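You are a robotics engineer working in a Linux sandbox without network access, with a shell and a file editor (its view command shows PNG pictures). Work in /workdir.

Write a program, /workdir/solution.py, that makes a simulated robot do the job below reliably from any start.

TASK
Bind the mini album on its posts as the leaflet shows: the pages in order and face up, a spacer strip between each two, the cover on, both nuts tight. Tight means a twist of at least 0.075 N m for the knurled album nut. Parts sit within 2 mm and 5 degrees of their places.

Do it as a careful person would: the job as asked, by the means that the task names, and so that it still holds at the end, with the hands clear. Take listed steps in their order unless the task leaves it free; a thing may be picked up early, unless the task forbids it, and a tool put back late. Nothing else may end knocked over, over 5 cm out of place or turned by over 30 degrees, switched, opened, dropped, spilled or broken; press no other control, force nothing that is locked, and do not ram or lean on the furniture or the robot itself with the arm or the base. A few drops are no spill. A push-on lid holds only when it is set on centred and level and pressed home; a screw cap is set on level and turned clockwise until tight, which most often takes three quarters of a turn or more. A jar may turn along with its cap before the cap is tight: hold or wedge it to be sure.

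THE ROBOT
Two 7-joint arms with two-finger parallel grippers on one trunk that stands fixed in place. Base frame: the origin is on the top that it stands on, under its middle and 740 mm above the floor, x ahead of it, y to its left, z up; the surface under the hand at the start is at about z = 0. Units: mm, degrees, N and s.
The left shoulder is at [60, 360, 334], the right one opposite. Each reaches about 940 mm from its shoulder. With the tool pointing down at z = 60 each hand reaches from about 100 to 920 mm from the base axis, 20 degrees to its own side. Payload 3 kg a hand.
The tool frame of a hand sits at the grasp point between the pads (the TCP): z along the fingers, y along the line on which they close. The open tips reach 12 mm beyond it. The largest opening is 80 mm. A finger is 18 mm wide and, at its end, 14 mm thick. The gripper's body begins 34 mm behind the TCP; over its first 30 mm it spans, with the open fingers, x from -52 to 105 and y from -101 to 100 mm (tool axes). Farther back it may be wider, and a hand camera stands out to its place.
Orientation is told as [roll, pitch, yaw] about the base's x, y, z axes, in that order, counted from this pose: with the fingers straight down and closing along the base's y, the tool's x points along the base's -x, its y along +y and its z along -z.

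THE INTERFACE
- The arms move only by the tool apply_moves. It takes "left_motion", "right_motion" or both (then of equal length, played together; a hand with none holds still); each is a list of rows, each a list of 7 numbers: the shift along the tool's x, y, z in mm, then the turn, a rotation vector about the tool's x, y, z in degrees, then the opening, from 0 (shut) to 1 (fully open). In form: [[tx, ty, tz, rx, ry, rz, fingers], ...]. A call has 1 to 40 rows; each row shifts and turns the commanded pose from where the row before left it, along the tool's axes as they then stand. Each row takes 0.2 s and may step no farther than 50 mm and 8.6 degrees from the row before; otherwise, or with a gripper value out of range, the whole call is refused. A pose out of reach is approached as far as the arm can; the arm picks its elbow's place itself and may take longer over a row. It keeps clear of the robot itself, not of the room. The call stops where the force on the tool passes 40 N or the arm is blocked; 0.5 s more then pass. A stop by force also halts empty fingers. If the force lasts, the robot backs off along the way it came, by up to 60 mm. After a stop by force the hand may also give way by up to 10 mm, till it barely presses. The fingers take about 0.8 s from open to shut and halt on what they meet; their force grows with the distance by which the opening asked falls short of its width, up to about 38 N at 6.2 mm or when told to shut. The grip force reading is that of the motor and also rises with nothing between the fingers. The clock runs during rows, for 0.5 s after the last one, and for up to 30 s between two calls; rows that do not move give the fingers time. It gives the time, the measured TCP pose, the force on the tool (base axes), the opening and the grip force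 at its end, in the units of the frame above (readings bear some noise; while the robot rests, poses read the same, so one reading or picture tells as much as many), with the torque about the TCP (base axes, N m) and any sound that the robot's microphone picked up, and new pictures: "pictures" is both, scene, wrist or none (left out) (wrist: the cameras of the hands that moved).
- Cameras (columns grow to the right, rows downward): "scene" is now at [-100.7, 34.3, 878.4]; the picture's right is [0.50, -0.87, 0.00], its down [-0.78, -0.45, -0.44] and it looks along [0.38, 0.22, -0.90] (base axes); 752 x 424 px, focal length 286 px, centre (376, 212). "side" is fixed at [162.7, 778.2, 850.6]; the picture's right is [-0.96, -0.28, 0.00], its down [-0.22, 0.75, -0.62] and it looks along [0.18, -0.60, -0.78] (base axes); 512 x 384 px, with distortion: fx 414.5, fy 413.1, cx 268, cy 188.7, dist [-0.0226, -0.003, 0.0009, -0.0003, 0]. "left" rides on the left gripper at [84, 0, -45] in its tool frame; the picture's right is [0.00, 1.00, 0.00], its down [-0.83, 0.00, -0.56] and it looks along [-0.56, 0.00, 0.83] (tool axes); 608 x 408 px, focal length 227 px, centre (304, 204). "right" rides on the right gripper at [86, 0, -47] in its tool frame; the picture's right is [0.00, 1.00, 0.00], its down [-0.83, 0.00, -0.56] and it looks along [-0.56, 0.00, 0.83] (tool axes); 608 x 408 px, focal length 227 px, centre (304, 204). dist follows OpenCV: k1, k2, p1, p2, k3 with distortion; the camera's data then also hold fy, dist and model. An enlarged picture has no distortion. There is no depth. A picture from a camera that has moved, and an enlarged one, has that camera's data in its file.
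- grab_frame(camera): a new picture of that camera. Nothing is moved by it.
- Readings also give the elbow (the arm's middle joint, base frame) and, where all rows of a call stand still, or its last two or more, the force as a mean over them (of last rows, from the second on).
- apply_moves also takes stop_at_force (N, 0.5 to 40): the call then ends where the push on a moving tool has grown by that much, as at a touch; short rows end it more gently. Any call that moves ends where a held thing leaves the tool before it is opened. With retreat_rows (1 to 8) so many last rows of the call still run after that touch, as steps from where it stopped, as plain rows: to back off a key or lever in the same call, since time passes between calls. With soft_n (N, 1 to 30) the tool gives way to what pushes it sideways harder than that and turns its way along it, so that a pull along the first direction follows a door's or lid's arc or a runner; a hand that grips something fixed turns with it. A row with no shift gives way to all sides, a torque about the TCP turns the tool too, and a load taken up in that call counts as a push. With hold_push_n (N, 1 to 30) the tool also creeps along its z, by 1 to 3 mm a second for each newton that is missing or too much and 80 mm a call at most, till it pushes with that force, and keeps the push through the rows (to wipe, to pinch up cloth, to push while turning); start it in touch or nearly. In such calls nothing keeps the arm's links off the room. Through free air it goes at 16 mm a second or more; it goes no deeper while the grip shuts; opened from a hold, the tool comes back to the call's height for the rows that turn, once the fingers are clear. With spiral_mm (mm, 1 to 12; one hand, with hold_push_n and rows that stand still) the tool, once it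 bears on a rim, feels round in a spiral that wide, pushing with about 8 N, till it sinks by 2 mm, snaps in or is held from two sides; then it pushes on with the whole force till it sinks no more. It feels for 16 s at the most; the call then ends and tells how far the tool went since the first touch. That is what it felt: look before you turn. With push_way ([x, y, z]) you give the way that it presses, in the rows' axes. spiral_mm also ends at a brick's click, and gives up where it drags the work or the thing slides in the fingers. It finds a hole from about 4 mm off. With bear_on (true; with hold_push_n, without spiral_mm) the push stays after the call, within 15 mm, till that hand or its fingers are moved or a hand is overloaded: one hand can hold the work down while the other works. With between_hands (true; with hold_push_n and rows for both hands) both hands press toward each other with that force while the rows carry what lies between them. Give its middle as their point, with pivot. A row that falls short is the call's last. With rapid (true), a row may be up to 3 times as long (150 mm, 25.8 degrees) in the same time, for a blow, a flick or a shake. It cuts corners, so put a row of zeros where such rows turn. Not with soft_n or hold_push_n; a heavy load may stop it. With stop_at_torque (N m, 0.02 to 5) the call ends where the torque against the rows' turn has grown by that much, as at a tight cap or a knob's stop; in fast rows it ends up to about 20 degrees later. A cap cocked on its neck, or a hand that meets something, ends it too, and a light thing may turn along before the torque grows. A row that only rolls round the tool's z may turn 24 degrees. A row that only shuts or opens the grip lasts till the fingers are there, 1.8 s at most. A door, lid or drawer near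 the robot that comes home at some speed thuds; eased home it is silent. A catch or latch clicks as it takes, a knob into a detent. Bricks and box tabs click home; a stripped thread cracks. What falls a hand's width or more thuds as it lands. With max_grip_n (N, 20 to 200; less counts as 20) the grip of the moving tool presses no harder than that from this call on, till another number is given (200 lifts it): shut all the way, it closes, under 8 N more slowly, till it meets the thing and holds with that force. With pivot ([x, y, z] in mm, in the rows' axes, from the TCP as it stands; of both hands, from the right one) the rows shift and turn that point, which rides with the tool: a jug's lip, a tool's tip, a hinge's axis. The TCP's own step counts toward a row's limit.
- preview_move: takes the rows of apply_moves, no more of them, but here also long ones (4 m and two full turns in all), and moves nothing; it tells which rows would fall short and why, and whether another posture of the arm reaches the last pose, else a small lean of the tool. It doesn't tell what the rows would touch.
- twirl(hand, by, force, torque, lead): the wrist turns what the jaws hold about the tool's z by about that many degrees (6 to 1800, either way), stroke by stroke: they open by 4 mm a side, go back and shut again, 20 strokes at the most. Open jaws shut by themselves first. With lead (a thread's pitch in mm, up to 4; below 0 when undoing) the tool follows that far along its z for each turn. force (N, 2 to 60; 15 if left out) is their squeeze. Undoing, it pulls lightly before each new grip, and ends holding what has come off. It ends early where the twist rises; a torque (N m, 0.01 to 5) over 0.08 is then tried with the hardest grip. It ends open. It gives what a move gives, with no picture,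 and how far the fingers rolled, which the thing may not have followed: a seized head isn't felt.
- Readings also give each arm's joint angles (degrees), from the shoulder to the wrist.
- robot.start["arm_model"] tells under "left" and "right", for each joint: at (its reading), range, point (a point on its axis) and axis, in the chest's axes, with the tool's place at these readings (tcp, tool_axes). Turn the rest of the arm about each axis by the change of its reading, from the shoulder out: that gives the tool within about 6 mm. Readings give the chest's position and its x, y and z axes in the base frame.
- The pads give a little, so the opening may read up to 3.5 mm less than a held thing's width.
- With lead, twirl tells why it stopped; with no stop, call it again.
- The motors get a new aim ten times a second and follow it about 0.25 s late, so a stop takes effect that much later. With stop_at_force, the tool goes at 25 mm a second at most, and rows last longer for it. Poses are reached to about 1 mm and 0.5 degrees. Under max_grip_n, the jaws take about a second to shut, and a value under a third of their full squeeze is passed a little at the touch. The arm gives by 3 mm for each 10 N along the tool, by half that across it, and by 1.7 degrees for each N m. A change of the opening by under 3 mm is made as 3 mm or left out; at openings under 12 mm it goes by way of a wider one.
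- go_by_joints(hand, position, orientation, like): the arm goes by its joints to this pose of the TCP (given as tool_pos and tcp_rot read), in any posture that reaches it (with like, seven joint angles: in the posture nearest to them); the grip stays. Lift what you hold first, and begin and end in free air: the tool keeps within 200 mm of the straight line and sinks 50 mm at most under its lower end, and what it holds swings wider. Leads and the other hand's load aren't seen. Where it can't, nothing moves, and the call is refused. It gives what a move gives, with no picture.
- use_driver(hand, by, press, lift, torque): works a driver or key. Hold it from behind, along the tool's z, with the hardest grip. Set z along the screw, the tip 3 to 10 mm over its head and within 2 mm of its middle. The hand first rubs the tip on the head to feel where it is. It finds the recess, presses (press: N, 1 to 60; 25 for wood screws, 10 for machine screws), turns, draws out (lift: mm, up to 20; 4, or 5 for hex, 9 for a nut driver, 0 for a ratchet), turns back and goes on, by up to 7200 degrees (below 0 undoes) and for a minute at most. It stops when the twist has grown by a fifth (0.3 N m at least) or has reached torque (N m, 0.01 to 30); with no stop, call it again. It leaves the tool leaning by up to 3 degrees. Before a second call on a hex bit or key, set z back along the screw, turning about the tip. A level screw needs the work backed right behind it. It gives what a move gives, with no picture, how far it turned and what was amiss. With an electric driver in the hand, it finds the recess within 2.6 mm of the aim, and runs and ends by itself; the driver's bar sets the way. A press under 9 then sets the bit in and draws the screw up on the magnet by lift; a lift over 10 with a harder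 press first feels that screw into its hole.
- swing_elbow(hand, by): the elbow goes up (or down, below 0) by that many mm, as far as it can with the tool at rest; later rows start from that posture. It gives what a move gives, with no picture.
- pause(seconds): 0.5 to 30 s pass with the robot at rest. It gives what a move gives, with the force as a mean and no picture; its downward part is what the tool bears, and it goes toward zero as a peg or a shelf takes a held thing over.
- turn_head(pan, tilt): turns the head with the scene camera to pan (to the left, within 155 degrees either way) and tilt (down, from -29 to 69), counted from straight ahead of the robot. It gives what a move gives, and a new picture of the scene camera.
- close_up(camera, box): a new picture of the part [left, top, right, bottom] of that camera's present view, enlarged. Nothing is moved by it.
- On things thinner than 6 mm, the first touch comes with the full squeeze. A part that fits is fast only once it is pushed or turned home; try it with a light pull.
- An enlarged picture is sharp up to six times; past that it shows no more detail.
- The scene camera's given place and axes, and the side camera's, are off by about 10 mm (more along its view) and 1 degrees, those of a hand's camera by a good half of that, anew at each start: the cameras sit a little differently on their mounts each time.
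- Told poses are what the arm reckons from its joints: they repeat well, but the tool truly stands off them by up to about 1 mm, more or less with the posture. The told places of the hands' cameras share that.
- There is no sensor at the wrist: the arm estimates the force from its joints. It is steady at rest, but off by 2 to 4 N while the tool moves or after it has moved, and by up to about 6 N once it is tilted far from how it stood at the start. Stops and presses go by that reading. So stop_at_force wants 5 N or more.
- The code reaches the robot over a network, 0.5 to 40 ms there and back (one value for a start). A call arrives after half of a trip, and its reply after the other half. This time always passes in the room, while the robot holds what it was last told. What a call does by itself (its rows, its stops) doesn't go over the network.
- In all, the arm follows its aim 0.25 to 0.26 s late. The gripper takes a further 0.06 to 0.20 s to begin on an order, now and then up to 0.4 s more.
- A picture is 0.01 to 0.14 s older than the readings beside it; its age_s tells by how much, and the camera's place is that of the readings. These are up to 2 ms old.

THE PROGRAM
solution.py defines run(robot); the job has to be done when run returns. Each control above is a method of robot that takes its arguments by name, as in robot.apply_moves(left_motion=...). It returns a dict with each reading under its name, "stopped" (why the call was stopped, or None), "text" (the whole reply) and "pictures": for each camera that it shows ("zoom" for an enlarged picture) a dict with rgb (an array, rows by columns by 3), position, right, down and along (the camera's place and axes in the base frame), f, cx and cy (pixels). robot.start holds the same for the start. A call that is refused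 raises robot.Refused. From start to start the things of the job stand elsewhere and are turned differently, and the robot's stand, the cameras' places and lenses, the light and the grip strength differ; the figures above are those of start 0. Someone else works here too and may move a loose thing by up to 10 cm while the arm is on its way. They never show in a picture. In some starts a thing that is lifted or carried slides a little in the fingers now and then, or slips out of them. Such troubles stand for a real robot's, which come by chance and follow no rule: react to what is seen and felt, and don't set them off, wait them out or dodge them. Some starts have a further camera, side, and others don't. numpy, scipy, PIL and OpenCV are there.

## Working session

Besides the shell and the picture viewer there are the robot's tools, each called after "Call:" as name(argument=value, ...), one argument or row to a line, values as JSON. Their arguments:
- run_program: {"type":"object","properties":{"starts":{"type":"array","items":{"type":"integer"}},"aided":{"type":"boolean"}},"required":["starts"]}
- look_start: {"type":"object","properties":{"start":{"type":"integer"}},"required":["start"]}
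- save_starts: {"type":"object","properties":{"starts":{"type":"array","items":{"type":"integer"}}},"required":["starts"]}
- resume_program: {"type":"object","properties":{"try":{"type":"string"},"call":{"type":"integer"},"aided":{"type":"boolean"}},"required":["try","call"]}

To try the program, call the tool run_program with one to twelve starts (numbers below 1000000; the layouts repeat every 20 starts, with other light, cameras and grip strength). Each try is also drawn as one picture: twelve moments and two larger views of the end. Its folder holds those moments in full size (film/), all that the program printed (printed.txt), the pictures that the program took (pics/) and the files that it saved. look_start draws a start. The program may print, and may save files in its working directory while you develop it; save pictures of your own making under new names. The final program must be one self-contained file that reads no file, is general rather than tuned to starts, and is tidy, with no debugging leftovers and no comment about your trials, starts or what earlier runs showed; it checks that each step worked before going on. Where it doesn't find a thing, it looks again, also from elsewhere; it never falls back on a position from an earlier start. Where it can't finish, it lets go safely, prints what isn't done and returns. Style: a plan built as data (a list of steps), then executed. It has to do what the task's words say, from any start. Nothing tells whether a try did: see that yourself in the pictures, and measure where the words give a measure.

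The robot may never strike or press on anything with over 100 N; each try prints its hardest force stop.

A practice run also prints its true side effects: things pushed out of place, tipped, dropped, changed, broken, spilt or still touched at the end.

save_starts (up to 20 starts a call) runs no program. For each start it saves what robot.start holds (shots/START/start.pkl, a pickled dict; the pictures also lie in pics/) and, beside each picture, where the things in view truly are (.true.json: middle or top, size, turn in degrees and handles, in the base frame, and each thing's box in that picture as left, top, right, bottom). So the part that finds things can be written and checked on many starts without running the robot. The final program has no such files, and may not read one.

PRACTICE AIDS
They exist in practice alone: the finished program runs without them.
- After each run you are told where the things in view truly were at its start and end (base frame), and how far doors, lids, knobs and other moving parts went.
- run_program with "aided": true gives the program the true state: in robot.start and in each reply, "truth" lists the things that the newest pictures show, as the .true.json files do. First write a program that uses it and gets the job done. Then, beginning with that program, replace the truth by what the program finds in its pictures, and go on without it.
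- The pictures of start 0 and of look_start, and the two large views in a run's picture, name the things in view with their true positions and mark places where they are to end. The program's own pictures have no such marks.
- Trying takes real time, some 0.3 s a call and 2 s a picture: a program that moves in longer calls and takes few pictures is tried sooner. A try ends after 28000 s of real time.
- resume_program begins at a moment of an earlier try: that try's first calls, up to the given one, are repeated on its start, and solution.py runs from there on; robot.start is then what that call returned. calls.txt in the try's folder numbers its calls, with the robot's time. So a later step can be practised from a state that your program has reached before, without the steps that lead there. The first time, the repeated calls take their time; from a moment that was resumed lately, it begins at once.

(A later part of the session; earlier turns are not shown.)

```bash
                        debug(f"  choice {arm.side} grip {step_between(tool_frame((0, 0, 0), (0, 0, 90)), grip).round()} direct {direct} goal {show(goal)}")  #D
                        return Pick(arm, grip, None if direct else goal @ load.pose)
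        return None

    def fetch(self, name, target):
        """Ends with the part in the right hand, held so that it can go to its target."""
        for _ in range(4):
            pick = self.pick_up(name, target)
            if pick.rest is None:
                return
            self.put_down(pick.arm, pick.rest)
        raise Mishap("no good grip was found")

    def pick_up(self, name, target):
        pose, (width, _, thickness) = self.where(name), size_of(name)
        pick = self.choose(name, pose, target)
        for _ in range(3):
            if pick is None:
                self.forget(name, pose)
                raise Mishap(f"the {name} lies out of reach")
            arm = pick.arm
            arm.opening = FULL_OPENING
            if not self.travel(arm, raised(pose @ pick.grip, LOOK_RISE)):
                raise Mishap("the way to it was blocked")
            view = arm.look(placed(pose, extent(name)), margin=12)
            seen = self.sight(view, name, pose[:3, 3], (pose[2, 3] - self.floor,))
            if seen is None:
                view = arm.look()
                seen = self.sight(view, name, pose[:3, 3], (10, 30))
            self.forget(name, pose)
            if seen is None:
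                raise Mishap(f"the {name} is not where it was")
            seen = turned_toward(seen, pose) if name == "spacer" else seen
            debug(f"  look {name} {show(seen)}" + truth_of(name, seen))  #D
            self.forget(name, seen)
            self.known[name].insert(0, seen)
            stayed, pose = near(seen, pose, 20, 15), seen
            pick = (stayed and self.choose(name, pose, target, view, [arm])) or self.choose(name, pose, target)
            if stayed and pick and pick.arm is arm:
                break
        else:
            raise Mishap(f"the {name} keeps moving")

        arm.opening = width + 14
        way = self.route(arm, raised(pose @ pick.grip, 20)) if not near(arm.pose, raised(pose @ pick.grip, LOOK_RISE), 40, 20) else None
        arm.follow(way or [raised(pose @ pick.grip, 40), raised(pose @ pick.grip, 20)], 25)
        views = [view, arm.look(placed(pose, extent(name)))]
        slack = (3, 3, 4, 3, 3, 3) if name != "nut" else (3, 3, 4, 0.5, 0.5, 0.01)
        pose, _ = fit(views, outline_of(name), pose, slack, (3, 2, 1, 0.6))
        debug(f"  close {name} {show(pose)} s {support(views[1:], outline_of(name), pose):.2f}" + truth_of(name, pose))  #D
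        debug_draw("pick_" + name, views, [(outline_of(name), pose)])  #D
        if support(views[1:], outline_of(name), pose) < 0.5:
            arm.rise(LOOK_RISE - 20)
            raise Mishap(f"the {name} has moved")
        hand = (levelled(pose) if tilt(pose) < 2.5 else pose) @ pick.grip
        arm.settle(raised(hand, 13), 0.5 if name == "nut" else 1.0, 1.0)
        flat = name != "nut" and pose[2, 3] - thickness < self.floor + 2.5
        arm.lower(arm.pose[2, 3] - hand[2, 3] + 1.5 * flat, 7)
        overlap = -within(pose, placed(arm.pose, (0, 0, TIP)))[2]
        if overlap > 1.5:
            arm.jaws(0)
        debug(f"  grip overlap {overlap:.1f} width {arm.width} hand {show(arm.pose)}")  #D
        if abs(arm.width - width + 1) > 3.5:
            arm.jaws(width + 14)
            arm.rise(LOOK_RISE)
            raise Mishap(f"the fingers did not get hold of the {name}")
        self.forget(name, pose)
        arm.load = Load(name, np.linalg.inv(arm.pose) @ pose)
        self.carry(arm, [raised(arm.pose, 25)], 10)
        return pick

    def carry(self, arm, way, pace=25):
        stopped = arm.follow(way, pace)
        self.check_load(arm)
        if stopped:
            raise Mishap("the move was stopped: " + stopped)

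    def carry_to(self, arm, goal):
        way = self.route(arm, goal, load=arm.load)
        if way is None:
            raise Mishap("there is no way with this grip")
        self.carry(arm, way)

    def check_load(self, arm):
        if "left the tool" in (arm.reply["stopped"] or "") or arm.width < size_of(arm.load.name)[0] - 6:
            self.lost(arm)

    def lost(self, arm):
        """Looks for what has slipped out of the fingers."""
        name, last = arm.load.name, arm.pose @ arm.load.pose
        debug(f"  LOST {name} at {show(last)} t {arm.reply['time']}")  #D
        arm.load = None
        arm.jaws(FULL_OPENING)
        arm.follow([at_least(arm.pose, self.floor + 90)])
        for back, rpy in product((0, 50), ((0, 25, 0), (0, 10, 0), (0, 10, 90), (0, 25, -90))):
            spot = tool_frame((*last[:2, 3], self.floor + 170), rpy) @ frame((-40 + back, 0, 0))
            if self.travel(arm, spot):
                view = arm.look()
                pose = self.sight(view, name, last[:3, 3], (6, 20, 40))
                debug_draw("lost_" + name, [view], [] if pose is None else [(outline_of(name), pose)])  #D
                debug("  fell to " + ("?" if pose is None else show(pose)) + truth_of(name, last))  #D
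                if pose is not None:
                    self.forget(name, pose)
                    self.known[name].insert(0, pose)
                break
        raise Mishap(f"the {name} slipped out of the fingers")

    def measure_load(self, arm):
        """Finds how the part sits in the fingers."""
        name, expected = arm.load.name, arm.pose @ arm.load.pose
        points = placed(expected, extent(name))
        views = [arm.look(points)]
        if name != "nut":
            far = points[np.argsort(within(arm.pose, points)[:, 0])[:4]]
            views.append(arm.look(np.vstack([far, far + 0.35 * (expected[:3, 3] - far.mean(0))])))
        slides = [(0, 0, 0)] + sorted(product((0, -6, 6, -12, 12, -20, 20), (0, 4), (0, -8, 8, -18, 18)),
                                      key=lambda s: abs(s[0]) + abs(s[1]) + abs(s[2]))[1:]
        starts = [arm.pose @ frame((x, 0, TIP - 3 + z), (0, pitch, 0)) @ frame((0, 0, 3 - TIP)) @ arm.load.pose
                  for x, z, pitch in slides]
        slack = (5, 5, 3, 8, 8, 5) if name != "nut" else (3, 3, 3, 5, 5, 0.01)
        pose, share = best_fit(views, outline_of(name), starts, slack, (4, 2, 1, 0.6, 0.4), 0.8 if name != "nut" else 0.62)
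        debug(f"  held {name} s {share:.2f} change {step_between(expected, pose).round(2)} at {show(pose)}" + truth_of(name, pose))  #D
        debug_draw("held_" + name, views, [(outline_of(name), pose)])  #D
        if share < 0.5:
            arm.follow([arm.pose])
            self.check_load(arm)
            raise Mishap(f"the {name} can't be made out in the fingers")
        arm.load = Load(name, np.linalg.inv(arm.pose) @ pose)
        return pose

    def put_down(self, arm, place):
        """Lays the load down so that it lies at that pose, or on whatever is lower there."""
        name = arm.load.name
        self.carry_to(arm, raised(place @ np.linalg.inv(arm.load.pose), 25))
        try:
            self.measure_load(arm)
        except Mishap:
            if arm.load is None:
                raise
        goal = raised(place @ np.linalg.inv(arm.load.pose), 12)
        if not (arm.preview([goal, raised(goal, -12)])[0] and self.clear(arm, [arm.pose, goal, raised(goal, -12)])):
            goal = raised(arm.pose, -10)
        self.carry(arm, [goal], 10)
        lowest = placed(arm.pose @ arm.load.pose, extent(name))[:, 2].min()
        arm.lower(lowest - self.floor + 2, 6)
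        pose = arm.pose @ arm.load.pose
        self.let_go(arm)
        self.known[name].insert(0, levelled(pose))

    def let_go(self, arm):
        name, arm.load = arm.load.name, None
        arm.rise(0.6)
        arm.jaws(size_of(name)[0] + 10)
        arm.follow([raised(arm.pose, 15), at_least(raised(arm.pose, 15), self.floor + 80)], 15)
        arm.opening = FULL_OPENING

    def set_aside(self, arm):
        """Frees a hand that still holds something."""
        if arm.load is None:
            return
        name = arm.load.name
        arm.follow([at_least(arm.pose, self.floor + 76)], 10)
        for rest in sorted(self.free_rests(), key=lambda rest: np.linalg.norm(rest[:3, 3] - arm.pose[:3, 3])):
            place = turned_toward(rest, arm.pose @ arm.load.pose) @ frame((0, 0, size_of(name)[2]))
            try:
                self.put_down(arm, place)
            except Mishap:
                pass
            if arm.load is None:
                return
        arm.lower(arm.pose[2, 3] - self.floor - TIP, 6)
        self.let_go(arm)

    def persist(self, attempt, times=10):
        for _ in range(times):
            try:
                return attempt()
            except Mishap as mishap:
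                print("  Trying again:", mishap)
                for arm in (self.left, self.right):
                    self.set_aside(arm)
        raise Unfinished("it went wrong too often")

    # ---- threading the parts

    @property
    def stack_height(self):
        return sum(size_of(name)[2] for name in self.stack)

    def seat(self, name):
        plate = KINDS[name].plate
        return self.album @ frame((-plate.hole_x, 0, self.stack_height + plate.thickness))

    def album_views(self, album):
        """Two pictures along the posts, from either side of their line."""
        arm, views = self.right, []
        arm.opening = FULL_OPENING
        album = turned_toward(album, np.eye(4))
        points = placed(album, np.vstack([corners((-46, 9), (-HALF_LENGTH, HALF_LENGTH), (self.stack_height,)),
                                          corners((0,), (-HOLE_Y, HOLE_Y), (POST_HEIGHT,))]))
        for x in (-30, 32):
            for y in (0, -20, -40):
                if self.travel(arm, album @ tool_frame((x, y, POST_HEIGHT + 38), (0, 0, 90))):
                    views.append(arm.look(points, margin=8))
                    break
        return views

    def measure_posts(self, views, height):
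        posts = fit(views, posts_outline(height), self.album, (0.7, 0.7, 0.01, 0.01, 0.01, 0.7), (2, 1.2, 0.7, 0.5))
        debug(f"  posts {show(posts.pose)} s {posts.support:.2f}" + truth_of("back", posts.pose))  #D
        if posts.support > 0.45:
            self.album = posts.pose

    def bind(self, name):
        self.persist(lambda: self.try_to_bind(name))
        self.stack.append(name)

    def bind_page(self, number):
        self.bind(self.order[number])

    def try_to_bind(self, name):
        def seated_hand(load):
            seat = self.seat(name)
            seats = [seat, seat @ frame(rpy=(0, 0, 180))] if name == "spacer" else [seat]
            hands = [seat @ np.linalg.inv(load.pose) for seat in seats]
            return [raised(hand, 2) for hand in hands if abs(wrapped(heading(hand) - 90)) < 90]

        self.fetch(name, seated_hand)
        self.thread(name)
        self.check_seated(name)

    def thread(self, name):
        arm, thickness = self.right, size_of(name)[2]
        seat = self.seat(name)
        if name == "spacer" and abs(wrapped(heading(seat @ np.linalg.inv(arm.load.pose)) - 90)) > 90:
            seat = seat @ frame(rpy=(0, 0, 180))
        travel = POST_HEIGHT - self.stack_height

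        def hand_at(gap):
            return raised(seat, travel + gap) @ np.linalg.inv(arm.load.pose)

        self.carry_to(arm, hand_at(9))
        for _ in range(3):
            self.measure_load(arm)
            if tilt(hand_at(0)) > 8 or not arm.preview([hand_at(6), hand_at(3 - travel)])[0]:
                raise Mishap(f"the {name} has shifted too far in the fingers")
            arm.settle(hand_at(5), 0.6, 0.5)
            arm.settle(hand_at(2))
            self.check_load(arm)
            debug(f"  aligned off {step_between(hand_at(2), arm.pose).round(2)}")  #D
            before = arm.load.pose
            arm.lower(arm.pose[2, 3] - hand_at(-thickness - 3)[2, 3], 7)
            self.check_load(arm)
            pose = self.measure_load(arm)
            ends = within(self.album, placed(pose, [(KINDS[name].plate.hole_x, s * HOLE_Y, -thickness) for s in (-1, 1)]))
            debug(f"  engaged {ends.round(1).tolist()} F {arm.reply['right_force']}")  #D
            if ends[:, 2].max() < POST_HEIGHT - 3 and np.hypot(ends[:, 0], np.abs(ends[:, 1]) - HOLE_Y).max() < 2.5:
                break
            self.carry(arm, [raised(arm.pose, 16)], 6)
        else:
            raise Mishap(f"the {name}'s holes did not find the posts")
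        for force in (8, 13, 18):
            gap = arm.lower(arm.pose[2, 3] - hand_at(-travel)[2, 3] + 1.5, force) - 1.5
            debug(f"  lowered gap {gap:.1f} F {arm.reply['right_force']}")  #D
            if gap < (2.5 + TRINKET_HEIGHT + 1.5 if name == "spacer" else 2.5) or arm.width < size_of(name)[0] - 6:
                break
        self.let_go(arm)

    def check_seated(self, name):
        """Makes sure that the part lies flat on the stack, pressing it down if it hangs."""
        arm, plate = self.right, KINDS[name].plate
        for _ in range(3):
            views = self.album_views(self.album)
            seat, spine = self.seat(name), frame((plate.hole_x, 0, 0))
            starts = [seat @ spine @ frame((0, 0, rise), (0, -droop, 0)) @ np.linalg.inv(spine)
                      for rise, droop in ((0, 0), (4, 0), (5, 6), (10, 12), (18, 15), (26, 15), (12, 0))]
            outline = plate_outline(plate, holes=False)
            pose, share = best_fit(views, outline, starts, (1, 1, 3, 3, 3, 1), (3, 2, 1, 0.6), 0.8)
            off = within(seat @ spine, (pose @ spine)[:3, 3])
            self.measure_posts(views, self.stack_height + plate.thickness + max(0, off[2]))
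            debug(f"  top {name} s {share:.2f} off {off.round(2)} tilt {tilt(pose):.1f}" + truth_of(name, pose))  #D
            debug_draw("top_" + name, views, [(outline, pose), (posts_outline(self.stack_height + plate.thickness), self.album)])  #D
            if share > 0.6 and np.hypot(*off[:2]) < 2 and abs(off[2]) < 1.8 and tilt(pose) < 3.5:
                return
            self.press_spine()
        raise Unfinished(f"the {name} does not lie flat on the stack")

    def press_spine(self):
        arm = self.right
        arm.opening = 0
        for y in (0, -15):
            if self.travel(arm, turned_toward(self.album @ frame((6, 0, 0)), np.eye(4))
                           @ tool_frame((0, y, POST_HEIGHT + TIP + 3), (0, 0, 90))):
                arm.lower(POST_HEIGHT + 3 - self.stack_height, 9)
                arm.follow([at_least(arm.pose, self.floor + 80)], 15)
                return

    # ---- the nuts

    def screw_on(self, side):
        self.persist(lambda: self.try_to_screw(side))

    def try_to_screw(self, side):
        arm = self.right

        def nut_at(height):
            return frame(placed(self.album, (0, side * HOLE_Y, height + NUT_HEIGHT)))

        def hand_over(height, yaw):
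            return nut_at(height) @ tool_frame((0, 0, 4), (0, 0, yaw))

        self.fetch("nut", lambda load: [hand_over(POST_HEIGHT, yaw) for yaw in (90, 135)])
        for yaw in (90, 135, 160):
            strokes = [hand_over(self.stack_height, yaw - by) for by in (0, 50, 95)]
            if self.route(arm, hand_over(POST_HEIGHT + 8, yaw), after=strokes, load=arm.load):
                break
        self.carry_to(arm, hand_over(POST_HEIGHT + 8, yaw))
        pose = self.measure_load(arm)
        if tilt(pose) > 5 or np.hypot(*arm.load.pose[:2, 3]) > 1.5:
            raise Mishap("the nut has shifted in the fingers")
        upright = hand_over(0, yaw)
        for gap, mm in ((5, 0.6), (2, 0.3)):
            upright[:3, 3] = nut_at(POST_HEIGHT + gap)[:3, 3] - upright[:3, :3] @ arm.load.pose[:3, 3]
            arm.settle(upright, mm)
        self.check_load(arm)
        left = arm.lower(7, 6)
        debug(f"  nut down left {left:.1f} {show(arm.pose @ arm.load.pose)} post {nut_at(POST_HEIGHT)[:3, 3].round(1)}")  #D
        self.check_load(arm)
        arm.load = None
        height = POST_HEIGHT - 1
        for by in [360] + [720] * 7:
            arm.note(self.robot.twirl(hand=arm.side, by=by, force=15, torque=0.15, lead=THREAD_PITCH))
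            arm.opening = arm.width
            debug(f"  twirl {show(arm.pose)} {arm.reply['stopped']} | {arm.reply['text'].split('head pan')[-1]!r} T {arm.reply['right_ft_torque']}")  #D
            height -= THREAD_PITCH * arm.reply["fingers rolled"] / 360
            view = arm.look(placed(nut_at(height), extent("nut")))
            pose, share = fit([view], nut_outline, nut_at(height), (0.4, 0.4, 4, 0.5, 0.5, 0.01), (3, 2, 1, 0.6, 0.4))
            debug(f"  nut s {share:.2f} {within(self.album, pose[:3, 3]).round(2)} expected {height + NUT_HEIGHT:.1f}" + truth_of("nut", pose))  #D
            debug_draw("nut", [view], [(nut_outline, pose)])  #D
            if arm.reply["fingers rolled"] < by - 20:
                break
            arm.settle(hand_over(height, yaw), 0.5, 0.5)
        self.nuts_on.append(side)
        arm.rise(30)
        self.measure_posts(self.album_views(self.album), self.stack_height)

    def clear_hands(self):
        for arm in (self.left, self.right):
            self.set_aside(arm)
            self.park(arm)


Step = namedtuple("Step", "what action arguments")


def build_plan():
    plan = [
        Step("draw the hands back", Job.withdraw_hands, ()),
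        Step("find the board and the parts", Job.survey, ()),
        Step("read the leaflet", Job.read_leaflet, ()),
        Step("calibrate the right camera", Job.calibrate, ("right",)),
        Step("calibrate the left camera", Job.calibrate, ("left",)),
        Step("find the posts", Job.find_album, ()),
    ]
    for number in range(len(PAGE_COLOURS)):
        if number:
            plan.append(Step(f"put on spacer {number}", Job.bind, ("spacer",)))
        plan.append(Step(f"put on page {number + 1}", Job.bind_page, (number,)))
    return plan + [
        Step("put on the cover", Job.bind, ("cover",)),
        Step("screw the first nut tight", Job.screw_on, (-1,)),
        Step("screw the second nut tight", Job.screw_on, (1,)),
        Step("clear the hands", Job.clear_hands, ()),
    ]


def run(robot):
    debug_start(robot)  #D
    job, plan = Job(robot), build_plan()
    for number, step in enumerate(plan):
        print(f"Step {number + 1}: {step.what}")
        debug(f"  t {job.right.reply['time']:.0f} {job.left.reply['time']:.0f}")  #D
        try:
            step.action(job, *step.arguments)
        except (Unfinished, Mishap, robot.Refused) as trouble:
            print("Stopped:", trouble)
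            print("Not done:", "; ".join(step.what for step in plan[number:]))
            try:
                job.clear_hands()
            except (Unfinished, Mishap, robot.Refused) as trouble:
                print("The hands could not be cleared:", trouble)
            return
    print("The album is bound.")
EOF
cat > src/dbg.py <<'EOF'


import sys, pickle, time, builtins
np.set_printoptions(precision=2, suppress=True, linewidth=200)
_D = dict(log=None, truth=[], n=0, views=0, t0=time.time(), pv=None)
def debug_start(robot):
    _D['log'] = open('log.txt', 'w', buffering=1); _D['pv'] = open('pv.txt', 'w', buffering=1)
    _D['truth'] = robot.start.get('truth') or []
def debug(s):
    if _D['log']: _D['log'].write(s + '\n')
    elif _D.get('echo'): builtins.print(s)
def print(*a):
    s = ' '.join(map(str, a)); debug(s + f"   [{time.time() - _D['t0']:.0f}s]")
    if _D['pv']: _D['pv'].write(s + '\n')
    if not s.startswith('Step'): builtins.print(s)
def show(T): return f"[{T[0,3]:.1f} {T[1,3]:.1f} {T[2,3]:.1f}] h{heading(T):.1f} t{tilt(T):.1f}"
def debug_preview(arm, way, text):
    if _D['pv']: _D['pv'].write(f"{arm.side} {len(way)} {show(way[-1])} {text}\n")
def debug_picture(arm, reply):
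    if reply.get('truth') is not None: _D['truth'] = reply['truth']
    p = dict(next(iter(reply['pictures'].values())))
    p['rgb'] = cv2.imencode('.webp', np.ascontiguousarray(p['rgb']), [cv2.IMWRITE_WEBP_QUALITY, 100])[1]
    p.update(pose=arm.pose, width=arm.width, mount=arm.mount, side=arm.side, truth=reply.get('truth'), n=_D['views'])
    with open('views.pkl', 'ab') as f: pickle.dump(p, f)
    debug(f"    view {_D['views']} {arm.side} {show(arm.pose)} f{p['f']:.0f}"); _D['views'] += 1
def truth_of(name, pose):
    c = [t for t in _D['truth'] if name in t['name'] and 'centre' in t]
    if not c: return ''
    t = min(c, key=lambda t: np.linalg.norm(np.array(t['centre']) - pose[:3, 3]))
    return f"  TRUE {t['centre']} y{t['yaw']} t{t['tilt']} z{t.get('foot_top_z')}"
def debug_draw(tag, views, items):
    ims = []
    for view in views:
        im = np.clip(view.rgb, 0, 255).astype(np.uint8)[..., ::-1].copy()
        for outline, pose in items:
            l, _, _ = visible_edges(view, outline, pose)
            for u in view.project(placed(pose, l)): cv2.circle(im, tuple(np.round(u * 16).astype(int)), 10, (0, 255, 0), -1, cv2.LINE_AA, 4)
        ims.append(cv2.resize(im[::-1, ::-1].copy(), (608, 408)))
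    if ims: cv2.imwrite(f"d{_D['n']:03d}_{tag}.jpg", np.hstack(ims), [cv2.IMWRITE_JPEG_QUALITY, 88]); debug(f"    drawn d{_D['n']:03d}")
    _D['n'] += 1
EOF
cat > build.sh <<'EOF'
#!/bin/bash
cd /workdir
if [ "$1" = final ]; then cat src/p1_vision.py src/p2_arm.py src/p3_job.py | grep -v '#D$' > solution.py
else cat src/p1_vision.py src/p2_arm.py src/p3_job.py src/dbg.py > solution.py; fi
python3 -c "import solution" && wc -l solution.py
EOF
chmod +x build.sh; ./build.sh; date
```

```text
1401 solution.py
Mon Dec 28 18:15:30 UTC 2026
```

Call:
run_program(
  starts=[1],
  aided=true,
)

```text
start 1: the program ran to its end; ended at 945 s after 1994 calls; force stops 0; side effects: none; picture: runs/011_start1/film.png
truly, at the start (base frame, mm): blue album page middle [340.0, -20.0, 18.0], turned -90.0 degrees; spacer strip middle [335.0, 465.0, 16.0], turned 0.0 degrees; pink album page middle [255.0, 360.0, 18.0], turned -90.0 degrees; spacer strip middle [335.0, -125.0, 16.0], turned 0.0 degrees; green album page middle [425.0, 360.0, 18.0], turned -90.0 degrees; spacer strip middle [335.0, 515.0, 16.0], turned 0.0 degrees; yellow album page middle [255.0, -20.0, 18.0], turned -90.0 degrees; spacer strip middle [335.0, -175.0, 16.0], turned 0.0 degrees; purple album page middle [340.0, 360.0, 16.0], turned -90.0 degrees; rose-print album cover middle [425.0, -20.0, 16.0], turned -90.0 degrees; knurled album nut middle [380.0, 210.0, 12.0], turned -90.0 degrees; knurled album nut middle [365.0, 141.0, 12.0], turned 16.0 degrees; mini album leaflet middle [608.0, 152.0, 133.0], turned -90.0 degrees; keepsake lid middle [590.0, -450.0, 19.0], turned -90.0 degrees; grey craft board middle [350.0, 170.0, 7.0], turned -90.0 degrees; keepsake box middle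 [345.0, -450.0, 24.0], turned -90.0 degrees
truly, at the end (base frame, mm): blue album page middle [280.0, 171.0, 15.0], turned -91.0 degrees; spacer strip middle [298.0, 171.0, 30.0], turned 90.0 degrees; pink album page middle [279.0, 171.0, 22.0], turned -90.0 degrees; spacer strip middle [298.0, 170.0, 37.0], turned 90.0 degrees; green album page middle [279.0, 171.0, 29.0], turned -90.0 degrees; spacer strip middle [298.0, 171.0, 23.0], turned 90.0 degrees; yellow album page middle [279.0, 170.0, 36.0], turned -90.0 degrees; spacer strip middle [298.0, 171.0, 16.0], turned 90.0 degrees; purple album page middle [280.0, 170.0, 41.0], turned -90.0 degrees; rose-print album cover middle [255.0, -16.0, 16.0], turned -89.0 degrees; knurled album nut middle [380.0, 210.0, 12.0], turned -90.0 degrees; knurled album nut middle [365.0, 141.0, 12.0], turned 16.0 degrees; keepsake box middle [345.0, -450.0, 24.0], turned -90.0 degrees; napkin middle [549.0, 785.0, 25.0], its own corners [[580.0, 877.0, 2.0], [527.0, 819.0, 10.0], [568.0, 668.0, 0.0], [619.0, 694.0, 48.0]], 18% lying open; keepsake lid middle [590.0, -450.0, 19.0], turned -90.0 degrees
The leaflet's order: blue, pink, green, yellow, purple
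  Trying again: the blue can't be made out in the fingers
  Trying again: the blue can't be made out in the fingers
  Trying again: the yellow has shifted too far in the fingers
  Trying again: the yellow can't be made out in the fingers
  Trying again: the yellow has shifted too far in the fingers
  Trying again: the yellow has shifted too far in the fingers
  Trying again: the cover can't be made out in the fingers
  Trying again: the cover can't be made out in the fingers
  Trying again: the cover can't be made out in the fingers
  Trying again: the cover can't be made out in the fingers
  Trying again: the cover can't be made out in the fingers
  Trying again: the cover can't be made out in the fingers
  Trying again: the cover can't be made out in the fingers
  Trying again: the cover can't be made out in the fingers
  Trying again: the cover can't be made out in the fingers
  Trying again: the cover can't be made out in the fingers
Stopped: it went wrong too often
Not done: put on the cover; screw the first nut tight; screw the second nut tight; clear the hands
```

```bash
cd /workdir; wc -l src/*; grep -v "    view\|    drawn" runs/011_start1/log.txt | cut -c1-220 | head -130
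```

```text
   40 src/dbg.py
  477 src/p1_vision.py
  184 src/p2_arm.py
  700 src/p3_job.py
 1401 total
Step 1: draw the hands back   [0s]
  t 0 0
Step 2: find the board and the parts   [5s]
  t 3 6
  seen blue: [343.2 -19.7 21.6] h-0.3 t0.6
  seen pink: [260.5 357.1 25.5] h-0.1 t1.1
  seen green: [429.0 359.0 21.3] h-0.2 t0.8
  seen yellow: [258.9 -18.4 24.8] h-0.2 t0.7
  seen purple: [344.4 359.9 20.4] h-0.2 t0.2
  seen cover: [427.6 -19.0 25.0] h0.1 t0.9 | [283.9 171.3 17.3] h0.2 t3.9
  seen spacer: [337.6 -174.3 23.8] h-90.2 t1.9 | [339.9 514.2 21.4] h-90.5 t0.7 | [339.8 464.5 21.4] h-90.2 t0.9 | [337.9 -124.1 23.9] h-90.6 t2.8
  seen nut: [370.5 141.9 11.3] h0.0 t0.3 | [385.7 212.6 12.1] h0.0 t0.2
  board [ 208. -216.] [504. 560.]
Step 3: read the leaflet   [14s]
  t 10 6
  leaflet blue 69 252 0.28 0.14
  leaflet pink 73 378 0.29 0.13
  leaflet green 129 196 0.23 0.10
  leaflet yellow 129 310 0.67 0.29
  leaflet purple 128 424 0.30 0.11
The leaflet's order: blue, pink, green, yellow, purple   [20s]
Step 4: calibrate the right camera   [20s]
  t 17 6
  mount [ 1.89 -3.28  3.36  0.22  0.33 -0.12] page [336.8 -19.5 17.4] h-0.0 t0.3 miss [0.2  0.05 0.1  0.22 0.07 0.13]
  seen blue: [339.6 -15.8 16.9] h-0.1 t0.4
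  seen pink: [255.8 360.7 23.2] h0.1 t0.8
  seen green: [424.2 363.1 18.3] h-0.1 t0.5
  seen yellow: [255.3 -14.7 20.5] h-0.0 t0.7
  seen purple: [339.6 363.7 17.9] h0.0 t0.3
  seen cover: [423.9 -14.8 20.1] h0.3 t0.9 | [279.5 174.6 12.7] h0.0 t1.5
  seen spacer: [334.4 -170.4 18.3] h-90.0 t1.7 | [334.6 518.1 19.7] h-90.3 t1.0 | [334.7 468.4 19.4] h-90.0 t1.2 | [334.6 -120.2 18.7] h-90.5 t2.6
  seen nut: [365.8 145.7 11.2] h0.0 t0.3 | [380.6 215.6 12.5] h0.0 t0.2
Step 5: calibrate the left camera   [51s]
  t 45 6
  mount [-3.46  2.76  3.55  0.13  0.17  0.04] page [340.2 359.3 17.3] h0.0 t0.2 miss [0.29 0.13 0.28 0.19 0.14 0.17 0.17]
Step 6: find the posts   [79s]
  t 55 75
  back [277.0 170.9 12.1] h0.1 t0.0 posts [295.5 171.1 12.1] h0.0 t0.0 s 0.89
Step 7: put on page 1   [88s]
  t 86 80
  choice right grip [ 0.  0. -8.  0.  0.  0.] direct True goal [277.0 171.1 24.6] h90.0 t0.0
  look blue [337.1 -18.9 18.0] h0.0 t0.3  TRUE [340.0, -20.0, 18.0] y-90.0 t0 z[14.0, 21.0]
  choice right grip [ 0.  0. -8.  0.  0.  0.] direct True goal [277.0 171.1 24.6] h90.0 t0.0
  close blue [337.2 -19.0 17.9] h0.0 t0.2 s 1.00  TRUE [340.0, -20.0, 18.0] y-90.0 t0 z[14.0, 21.0]
  grip overlap 4.2 width 52.8 hand [337.3 -18.8 25.7] h90.4 t0.2
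  held blue s 0.49 change [-1.54  3.14  1.22  8.12 -3.5  -0.65] at [275.5 175.4 68.3] h-0.5 t8.6  TRUE [276.0, 171.0, 67.0] y-89.0 t0 z[63.0, 70.0]
  Trying again: the blue can't be made out in the fingers   [106s]
  held blue s 0.50 change [-1.13  0.26  0.38 -0.57 -1.24 -3.56] at [338.9 -15.4 42.3] h-3.8 t1.3  TRUE [339.0, -17.0, 42.0] y-90.0 t0 z[38.0, 46.0]
    stopped right [340.4 -15.3 26.0] h93.6 t1.2 w 52.8: stopped in row 6 (right hand): the force on the tool changed by as much as was asked; the commanded pose now l
  choice right grip [ 0.  0. -8.  0.  0.  0.] direct True goal [277.0 171.1 24.6] h90.0 t0.0
  look blue [336.4 -15.7 18.1] h3.8 t0.3  TRUE [339.0, -17.0, 18.0] y-86.0 t0 z[14.0, 21.0]
  choice right grip [ 0.  0. -8.  0.  0.  0.] direct True goal [277.0 171.1 24.6] h90.0 t0.0
  close blue [336.5 -15.8 17.9] h3.8 t0.3 s 0.97  TRUE [339.0, -17.0, 18.0] y-86.0 t0 z[14.0, 21.0]
  grip overlap 4.8 width 52.8 hand [336.1 -16.1 25.1] h93.7 t0.2
  held blue s 0.49 change [-1.22  0.12 -0.05 -0.32 -1.29 -3.33] at [274.0 171.3 67.0] h-2.8 t1.2  TRUE [274.0, 169.0, 67.0] y-89.0 t0 z[63.0, 70.0]
  Trying again: the blue can't be made out in the fingers   [139s]
  held blue s 0.50 change [-0.67  1.   -0.46 -0.07 -1.57 -3.99] at [337.5 -15.1 40.2] h-4.2 t1.4  TRUE [337.0, -18.0, 41.0] y-89.0 t0 z[36.0, 45.0]
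    stopped right [340.4 -16.3 25.7] h93.9 t1.4 w 52.8: stopped in row 6 (right hand): the force on the tool changed by as much as was asked; the commanded pose now l
  choice right grip [ 0.  0. -8.  0.  0.  0.] direct True goal [277.0 171.1 24.6] h90.0 t0.0
  look blue [336.5 -16.5 18.0] h4.7 t0.3  TRUE [339.0, -17.0, 18.0] y-85.0 t0 z[14.0, 21.0]
  choice right grip [ 0.  0. -8.  0.  0.  0.] direct True goal [277.0 171.1 24.6] h90.0 t0.0
  close blue [336.6 -16.5 17.9] h4.7 t0.2 s 1.00  TRUE [339.0, -17.0, 18.0] y-85.0 t0 z[14.0, 21.0]
  grip overlap 5.3 width 52.8 hand [336.5 -16.9 24.6] h94.6 t0.3
  held blue s 0.51 change [-1.7   6.25 -3.68  1.42  0.12  0.83] at [274.2 177.1 63.7] h1.1 t1.5  TRUE [275.0, 169.0, 67.0] y-90.0 t0 z[63.0, 71.0]
  aligned off [-0.2  -0.2   0.16  0.05  0.08  0.04]
  held blue s 0.96 change [-2.41 -6.28  3.72 -1.49 -0.11 -0.66] at [275.0 165.0 57.5] h-0.8 t1.1  TRUE [278.0, 164.0, 57.0] y-91.0 t1 z[53.0, 62.0]
  engaged [[-2.5, -46.3, 43.3], [-1.4, 33.6, 41.8]] F [0.7, -0.8, 5.6]
  held blue s 0.96 change [ 0.18 -0.17 -0.11  0.03  0.06  0.2 ] at [274.3 164.8 71.5] h-0.6 t1.5  TRUE [277.0, 164.0, 71.0] y-91.0 t1 z[66.0, 76.0]
  aligned off [0.12 0.33 0.04 0.21 0.24 0.1 ]
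  held blue s 0.88 change [-0.18  0.03 -0.14  0.11 -0.07 -0.21] at [277.4 171.4 51.9] h-0.2 t0.3  TRUE [280.0, 170.0, 52.0] y-90.0 t0 z[48.0, 55.0]
  engaged [[0.3, -39.8, 37.0], [0.6, 40.2, 36.8]] F [0.3, -0.6, 1.2]
    stopped right [280.5 172.0 23.8] h89.6 t0.3 w 52.8: stopped in row 13 (right hand): the force on the tool changed by as much as was asked; the commanded pose now 
  lowered gap 1.7 F [0.3, 0.4, 1.7]
  posts [295.4 171.4 12.1] h-0.1 t0.0 s 0.84  TRUE [280.0, 170.0, 30.0] y-90.0 t0 z[6.0, 53.0]
  top blue s 0.95 off [ 0.21  0.4  -0.37] tilt 0.4  TRUE [280.0, 171.0, 15.0] y-90.0 t0 z[11.0, 18.0]
Step 8: put on spacer 1   [197s]
  t 170 80
  choice right grip [ 0.  0. -6.  0.  0.  0.] direct True goal [295.4 171.4 27.6] h89.9 t0.0
  look spacer [336.1 -170.8 19.2] h-90.0 t2.1  TRUE [335.0, -175.0, 16.0] y0.0 t0 z[14.0, 18.0]
  choice right grip [ 0.  0. -6.  0.  0.  0.] direct True goal [295.4 171.4 27.6] h89.9 t0.0
  close spacer [336.1 -171.0 18.9] h-90.0 t1.1 s 0.99  TRUE [335.0, -175.0, 16.0] y0.0 t0 z[14.0, 18.0]
  grip overlap 6.0 width 15.8 hand [336.2 -170.5 25.0] h0.2 t0.2
  held spacer s 0.50 change [-3.06 17.55  2.39 -1.92  0.56 -0.09] at [293.3 189.0 69.3] h-0.4 t2.3  TRUE [295.0, 171.0, 64.0] y90.0 t1 z[62.0, 66.0]
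  aligned off [-0.17  0.06 -0.9   0.04 -0.22 -0.36]
    stopped right [298.0 153.3 64.3] h90.4 t2.6 w 15.8: stopped in row 3 (right hand): the force on the tool changed by as much as was asked; the commanded pose now l
  held spacer s 0.74 change [ -0.37 -16.84  -2.61   0.2    0.24  -0.48] at [294.9 154.1 58.5] h-0.4 t0.6  TRUE [297.0, 153.0, 56.0] y91.0 t1 z[53.0, 59.0]
  engaged [[-0.6, -57.2, 42.1], [-0.3, 22.7, 42.9]] F [1.5, 1.4, -0.1]
  held spacer s 0.71 change [-0.34 -0.06  0.29  0.08 -0.    0.49] at [294.4 153.1 74.0] h0.1 t0.7  TRUE [297.0, 152.0, 72.0] y91.0 t1 z[69.0, 75.0]
  aligned off [ 0.1  -0.52  0.23 -0.09 -0.01 -0.16]
  held spacer s 0.75 change [ 0.16  0.04 -0.05 -0.02  0.08 -0.56] at [295.5 171.1 52.4] h-0.5 t0.2  TRUE [298.0, 170.0, 49.0] y90.0 t1 z[47.0, 52.0]
  engaged [[-0.2, -40.3, 36.3], [0.3, 39.7, 36.3]] F [1.8, -0.9, 0.6]
    stopped right [298.6 170.6 53.5] h90.4 t2.1 w 15.8: stopped in row 4 (right hand): the force on the tool changed by as much as was asked; the commanded pose now l
  lowered gap 28.9 F [2.0, -0.9, 0.6]
    stopped right [299.2 171.3 52.5] h90.3 t2.2 w 15.8: stopped in row 4 (right hand): the force on the tool changed by as much as was asked; the commanded pose now l
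  lowered gap 27.9 F [1.3, -1.3, 0.9]
    stopped right [298.7 171.1 30.9] h90.2 t1.7 w 15.8: stopped in row 10 (right hand): the force on the tool changed by as much as was asked; the commanded pose now 
  lowered gap 6.3 F [1.2, -1.5, 0.9]
  posts [295.2 171.5 12.1] h0.0 t0.0 s 0.84  TRUE [279.0, 170.0, 30.0] y-90.0 t0 z[6.0, 53.0]
  top spacer s 0.86 off [-0.13  0.21  0.04] tilt 0.4  TRUE [298.0, 171.0, 16.0] y90.0 t0 z[14.0, 18.0]
Step 9: put on page 2   [280s]
  t 218 80
  choice left grip [-50.   0.  -6.   0.  30.  -0.] direct False goal [339.7 34.2 22.9] h89.9 t30.0
  look pink [255.2 359.6 17.7] h0.1 t0.4  TRUE [255.0, 360.0, 18.0] y-90.0 t0 z[14.0, 21.0]
  choice left grip [-50.   0.  -6.   0.  30.  -0.] direct False goal [339.7 34.2 22.9] h89.9 t30.0
  close pink [255.1 359.6 17.6] h0.2 t0.6 s 0.93  TRUE [255.0, 360.0, 18.0] y-90.0 t0 z[14.0, 21.0]
  grip overlap 4.5 width 53.2 hand [255.4 409.9 23.4] h89.9 t30.1
  held pink s 0.99 change [ 0.73 -0.16 -0.22 -0.23 -0.51 -0.26] at [340.1 -16.3 40.9] h-0.3 t0.4  TRUE [340.0, -17.0, 41.0] y-91.0 t0 z[37.0, 45.0]
    stopped left [338.8 34.1 23.8] h89.9 t29.8 w 53.2: stopped in row 6 (left hand): the force on the tool changed by as much as was asked; the commanded pose now li
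  choice right grip [ 0.  0. -8.  0.  0.  0.] direct True goal [276.7 171.5 31.6] h90.0 t0.0
  look pink [336.4 -15.5 18.2] h-0.2 t0.2  TRUE [339.0, -16.0, 18.0] y-90.0 t0 z[14.0, 21.0]
  choice right grip [ 0.  0. -8.  0.  0.  0.] direct True goal [276.7 171.5 31.6] h90.0 t0.0
  close pink [336.3 -15.4 18.3] h-0.2 t0.2 s 1.00  TRUE [339.0, -16.0, 18.0] y-90.0 t0 z[14.0, 21.0]
  grip overlap 5.0 width 52.8 hand [336.0 -14.4 25.4] h90.0 t0.1
  held pink s 0.55 change [-2.1   2.62  0.93  7.57 -3.02 -1.14] at [275.2 175.0 67.9] h-1.1 t8.2  TRUE [276.0, 171.0, 66.0] y-90.0 t0 z[62.0, 70.0]
  aligned off [ 0.17 -0.08  0.03  0.18 -0.13 -0.11]
    stopped right [278.8 170.0 65.1] h91.1 t7.8 w 52.8: stopped in row 3 (right hand): the force on the tool changed by as much as was asked; the commanded pose now l
  held pink s 0.74 change [-1.84 -2.9  -0.6  -0.47  2.33  1.03] at [274.8 168.0 58.2] h1.0 t2.5  TRUE [278.0, 167.0, 58.0] y-89.0 t3 z[53.0, 63.0]
  engaged [[-1.3, -43.2, 42.5], [-2.7, 36.8, 42.2]] F [1.9, -1.8, 3.3]
  held pink s 0.96 change [-0.06  0.   -0.14 -0.04  0.21  0.32] at [273.7 167.6 74.1] h1.9 t3.1  TRUE [277.0, 166.0, 74.0] y-88.0 t3 z[68.0, 79.0]
  aligned off [ 0.65  0.64  0.63 -0.19  0.14 -0.07]
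  held pink s 0.83 change [ 0.03 -0.16  0.32  0.22  0.81 -0.03] at [276.5 170.9 52.2] h0.0 t1.0  TRUE [279.0, 170.0, 52.0] y-90.0 t0 z[48.0, 56.0]
  engaged [[-0.3, -40.6, 36.8], [-0.3, 39.4, 36.9]] F [0.8, -1.8, 1.1]
    stopped right [280.4 172.7 31.9] h89.8 t6.9 w 52.8: stopped in row 11 (right hand): the force on the tool changed by as much as was asked; the commanded pose now 
  lowered gap 2.9 F [0.9, -0.8, 1.7]
  lowered gap 2.2 F [0.0, -3.4, 10.8]
  posts [296.0 171.2 12.1] h-0.0 t0.0 s 0.88  TRUE [280.0, 170.0, 30.0] y-90.0 t0 z[6.0, 53.0]
  top pink s 0.94 off [ 0.96 -0.64 -0.31] tilt 0.3  TRUE [280.0, 170.0, 22.0] y-91.0 t0 z[18.0, 25.0]
Step 10: put on spacer 2   [559s]
  t 309 268
  choice left grip [ 0.  0. -5.  0.  0.  0.] direct False goal [339.6 -15.8 22.9] h89.9 t0.0
```

```bash
cd /workdir; grep "^Step" runs/011_start1/log.txt; tail -3 runs/011_start1/log.txt; wc -l runs/011_start1/pv.txt; sed -n 1,50p runs/011_start1/pv.txt | cut -c1-330; awk '{print $4}' runs/011_start1/calls.txt | sort | uniq -c; sed -n '/Step 4/,/Step 6/p' runs/011_start1/log.txt | grep view
```

```text
Step 1: draw the hands back   [0s]
Step 2: find the board and the parts   [5s]
Step 3: read the leaflet   [14s]
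Step 4: calibrate the right camera   [20s]
Step 5: calibrate the left camera   [51s]
Step 6: find the posts   [79s]
Step 7: put on page 1   [88s]
Step 8: put on spacer 1   [197s]
Step 9: put on page 2   [280s]
Step 10: put on spacer 2   [559s]
Step 11: put on page 3   [672s]
Step 12: put on spacer 3   [711s]
Step 13: put on page 4   [837s]
Step 14: put on spacer 4   [1022s]
Step 15: put on page 5   [1113s]
Step 16: put on the cover   [1255s]
    stopped right [255.4 -14.9 24.7] h90.4 t0.7 w 52.8: stopped in row 7 (right hand): the force on the tool changed by as much as was asked; the commanded pose now l
Stopped: it went wrong too often   [1683s]
Not done: put on the cover; screw the first nut tight; screw the second nut tight; clear the hands   [1683s]
1229 runs/011_start1/pv.txt
Step 1: draw the hands back
left 3 [330.0 620.0 300.0] h45.0 t0.0 every row is in reach
Step 2: find the board and the parts
right 3 [380.0 120.0 300.0] h-0.0 t25.0 every row is in reach
Step 3: read the leaflet
right 3 [386.0 172.0 280.0] h-0.0 t45.0 every row is in reach
The leaflet's order: blue, pink, green, yellow, purple
Step 4: calibrate the right camera
right 4 [343.2 -19.7 91.6] h90.0 t0.0 every row is in reach
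right 3 [343.2 15.3 81.6] h90.0 t30.0 every row is in reach
right 3 [288.2 -9.7 81.6] h90.0 t0.0 every row is in reach
right 3 [393.2 -9.7 81.6] h90.0 t0.0 every row is in reach
right 3 [343.2 -34.7 101.6] h90.0 t20.0 every row is in reach
right 3 [343.2 -49.7 171.6] h90.0 t0.0 every row is in reach
right 4 [343.2 -19.7 91.6] h175.0 t0.0 every row is in reach
right 5 [348.2 -19.7 91.6] h-0.0 t0.0 every row is in reach
right 4 [343.2 -19.7 91.6] h-90.0 t0.0 every row is in reach
Step 5: calibrate the left camera
right 3 [330.0 -620.0 300.0] h-45.0 t0.0 every row is in reach
left 3 [339.6 363.7 87.9] h90.0 t0.0 every row is in reach
left 3 [339.6 398.7 77.9] h90.0 t30.0 left hand would fall short: row 2, 3 (row 2: the arm would meet the robot's body; short by 35.0 mm and 29.0 degrees; another posture of the arm reaches the last pose)
left 4 [339.6 398.7 77.9] h90.0 t30.0 every row is in reach
left 3 [284.6 373.7 77.9] h90.0 t0.0 left hand would fall short: row 2, 3 (row 2: joint 4 at its end (1 is at the shoulder); short by 36.0 mm and 18.0 degrees; another posture of the arm reaches the last pose)
left 4 [284.6 373.7 77.9] h90.0 t0.0 left hand would fall short: row 3, 4 (row 3: joint 4 at its end (1 is at the shoulder); short by 26.0 mm and 4.0 degrees; another posture of the arm reaches the last pose)
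left 5 [284.6 373.7 77.9] h90.0 t0.0 left hand would fall short: row 4, 5 (row 4: joint 4 at its end (1 is at the shoulder); short by 26.0 mm and 3.0 degrees; another posture of the arm reaches the last pose)
left 3 [389.6 373.7 77.9] h90.0 t0.0 every row is in reach
left 3 [339.6 348.7 97.9] h90.0 t20.0 every row is in reach
left 3 [339.6 333.7 167.9] h90.0 t0.0 every row is in reach
left 4 [339.6 363.7 87.9] h175.0 t0.0 left hand would fall short: row 3 (row 3: the arm would meet the robot's body; short by 3.0 mm and 3.0 degrees; another posture of the arm reaches the last pose)
left 5 [339.6 363.7 87.9] h175.0 t0.0 left hand would fall short: row 4, 5 (row 4: joint 7 at its end (1 is at the shoulder); short by 6.0 mm and 3.0 degrees; another posture of the arm reaches the last pose)
left 6 [339.6 363.7 87.9] h175.0 t0.0 left hand would fall short: row 5, 6 (row 5: joint 7 at its end (1 is at the shoulder); short by 7.0 mm and 3.0 degrees; another posture of the arm reaches the last pose)
left 7 [339.6 363.7 87.9] h175.0 t0.0 left hand would fall short: row 6, 7 (row 6: joint 4, 7 at its end (1 is at the shoulder); short by 2.0 mm and 6.0 degrees; another posture of the arm reaches the last pose)
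left 8 [339.6 363.7 87.9] h175.0 t0.0 left hand would fall short: row 7, 8 (row 7: joint 4, 7 at its end (1 is at the shoulder); short by 4.0 mm and 4.0 degrees; another posture of the arm reaches the last pose)
left 9 [339.6 363.7 87.9] h175.0 t0.0 left hand would fall short: row 8, 9 (row 8: joint 4, 7 at its end (1 is at the shoulder); short by 4.0 mm and 4.0 degrees; another posture of the arm reaches the last pose)
left 4 [344.6 363.7 87.9] h-0.0 t0.0 every row is in reach
left 4 [339.6 363.7 87.9] h-90.0 t0.0 every row is in reach
Step 6: find the posts
left 5 [330.0 620.0 300.0] h45.0 t0.0 every row is in reach
right 5 [268.0 174.6 93.7] h90.0 t0.0 every row is in reach
right 3 [330.0 174.7 93.7] h90.0 t0.0 every row is in reach
Step 7: put on page 1
right 4 [339.6 -15.7 24.4] h89.9 t0.4 every row is in reach
right 7 [277.0 171.1 24.6] h90.0 t0.0 every row is in reach
right 3 [339.6 -15.7 86.4] h89.9 t0.4 every row is in reach
right 4 [337.1 -18.9 25.5] h90.0 t0.3 every row is in reach
right 7 [277.0 171.1 24.6] h90.0 t0.0 every row is in reach
right 3 [277.1 171.2 74.8] h90.4 t0.3 every row is in reach
  Trying again: the blue can't be made out in the fingers
right 3 [339.7 -15.6 49.6] h90.3 t0.3 every row is in reach
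right 2 [341.0 -15.9 24.2] h93.8 t1.4 every row is in reach
    575 apply_moves
    222 close_up
      3 grab_frame
   1194 preview_move
    view 2 right [342.5 -20.0 90.9] h89.6 t0.1 f419
    view 3 right [343.7 15.0 81.4] h90.1 t29.9 f364
    view 4 right [288.5 -9.2 82.3] h90.3 t0.2 f372
    view 5 right [393.4 -11.0 81.4] h89.9 t0.4 f377
    view 6 right [342.6 -34.2 101.2] h89.7 t20.2 f443
    view 7 right [343.2 -49.8 170.9] h90.1 t0.1 f645
    view 8 right [342.7 -19.0 91.9] h174.8 t0.1 f466
    view 9 right [348.3 -20.6 92.0] h0.1 t0.1 f454
    view 10 right [343.5 -19.7 92.1] h-89.9 t0.2 f417
    view 11 left [342.6 363.2 88.6] h89.8 t0.3 f416
    view 12 left [338.1 398.1 77.7] h90.1 t30.2 f362
    view 13 left [389.6 374.6 77.9] h90.3 t0.1 f365
    view 14 left [339.4 348.6 98.5] h90.0 t20.2 f437
    view 15 left [338.9 333.8 167.8] h89.7 t0.3 f639
    view 16 left [344.8 363.3 87.0] h0.2 t0.3 f445
    view 17 left [339.8 363.9 87.9] h-90.0 t0.1 f416
```

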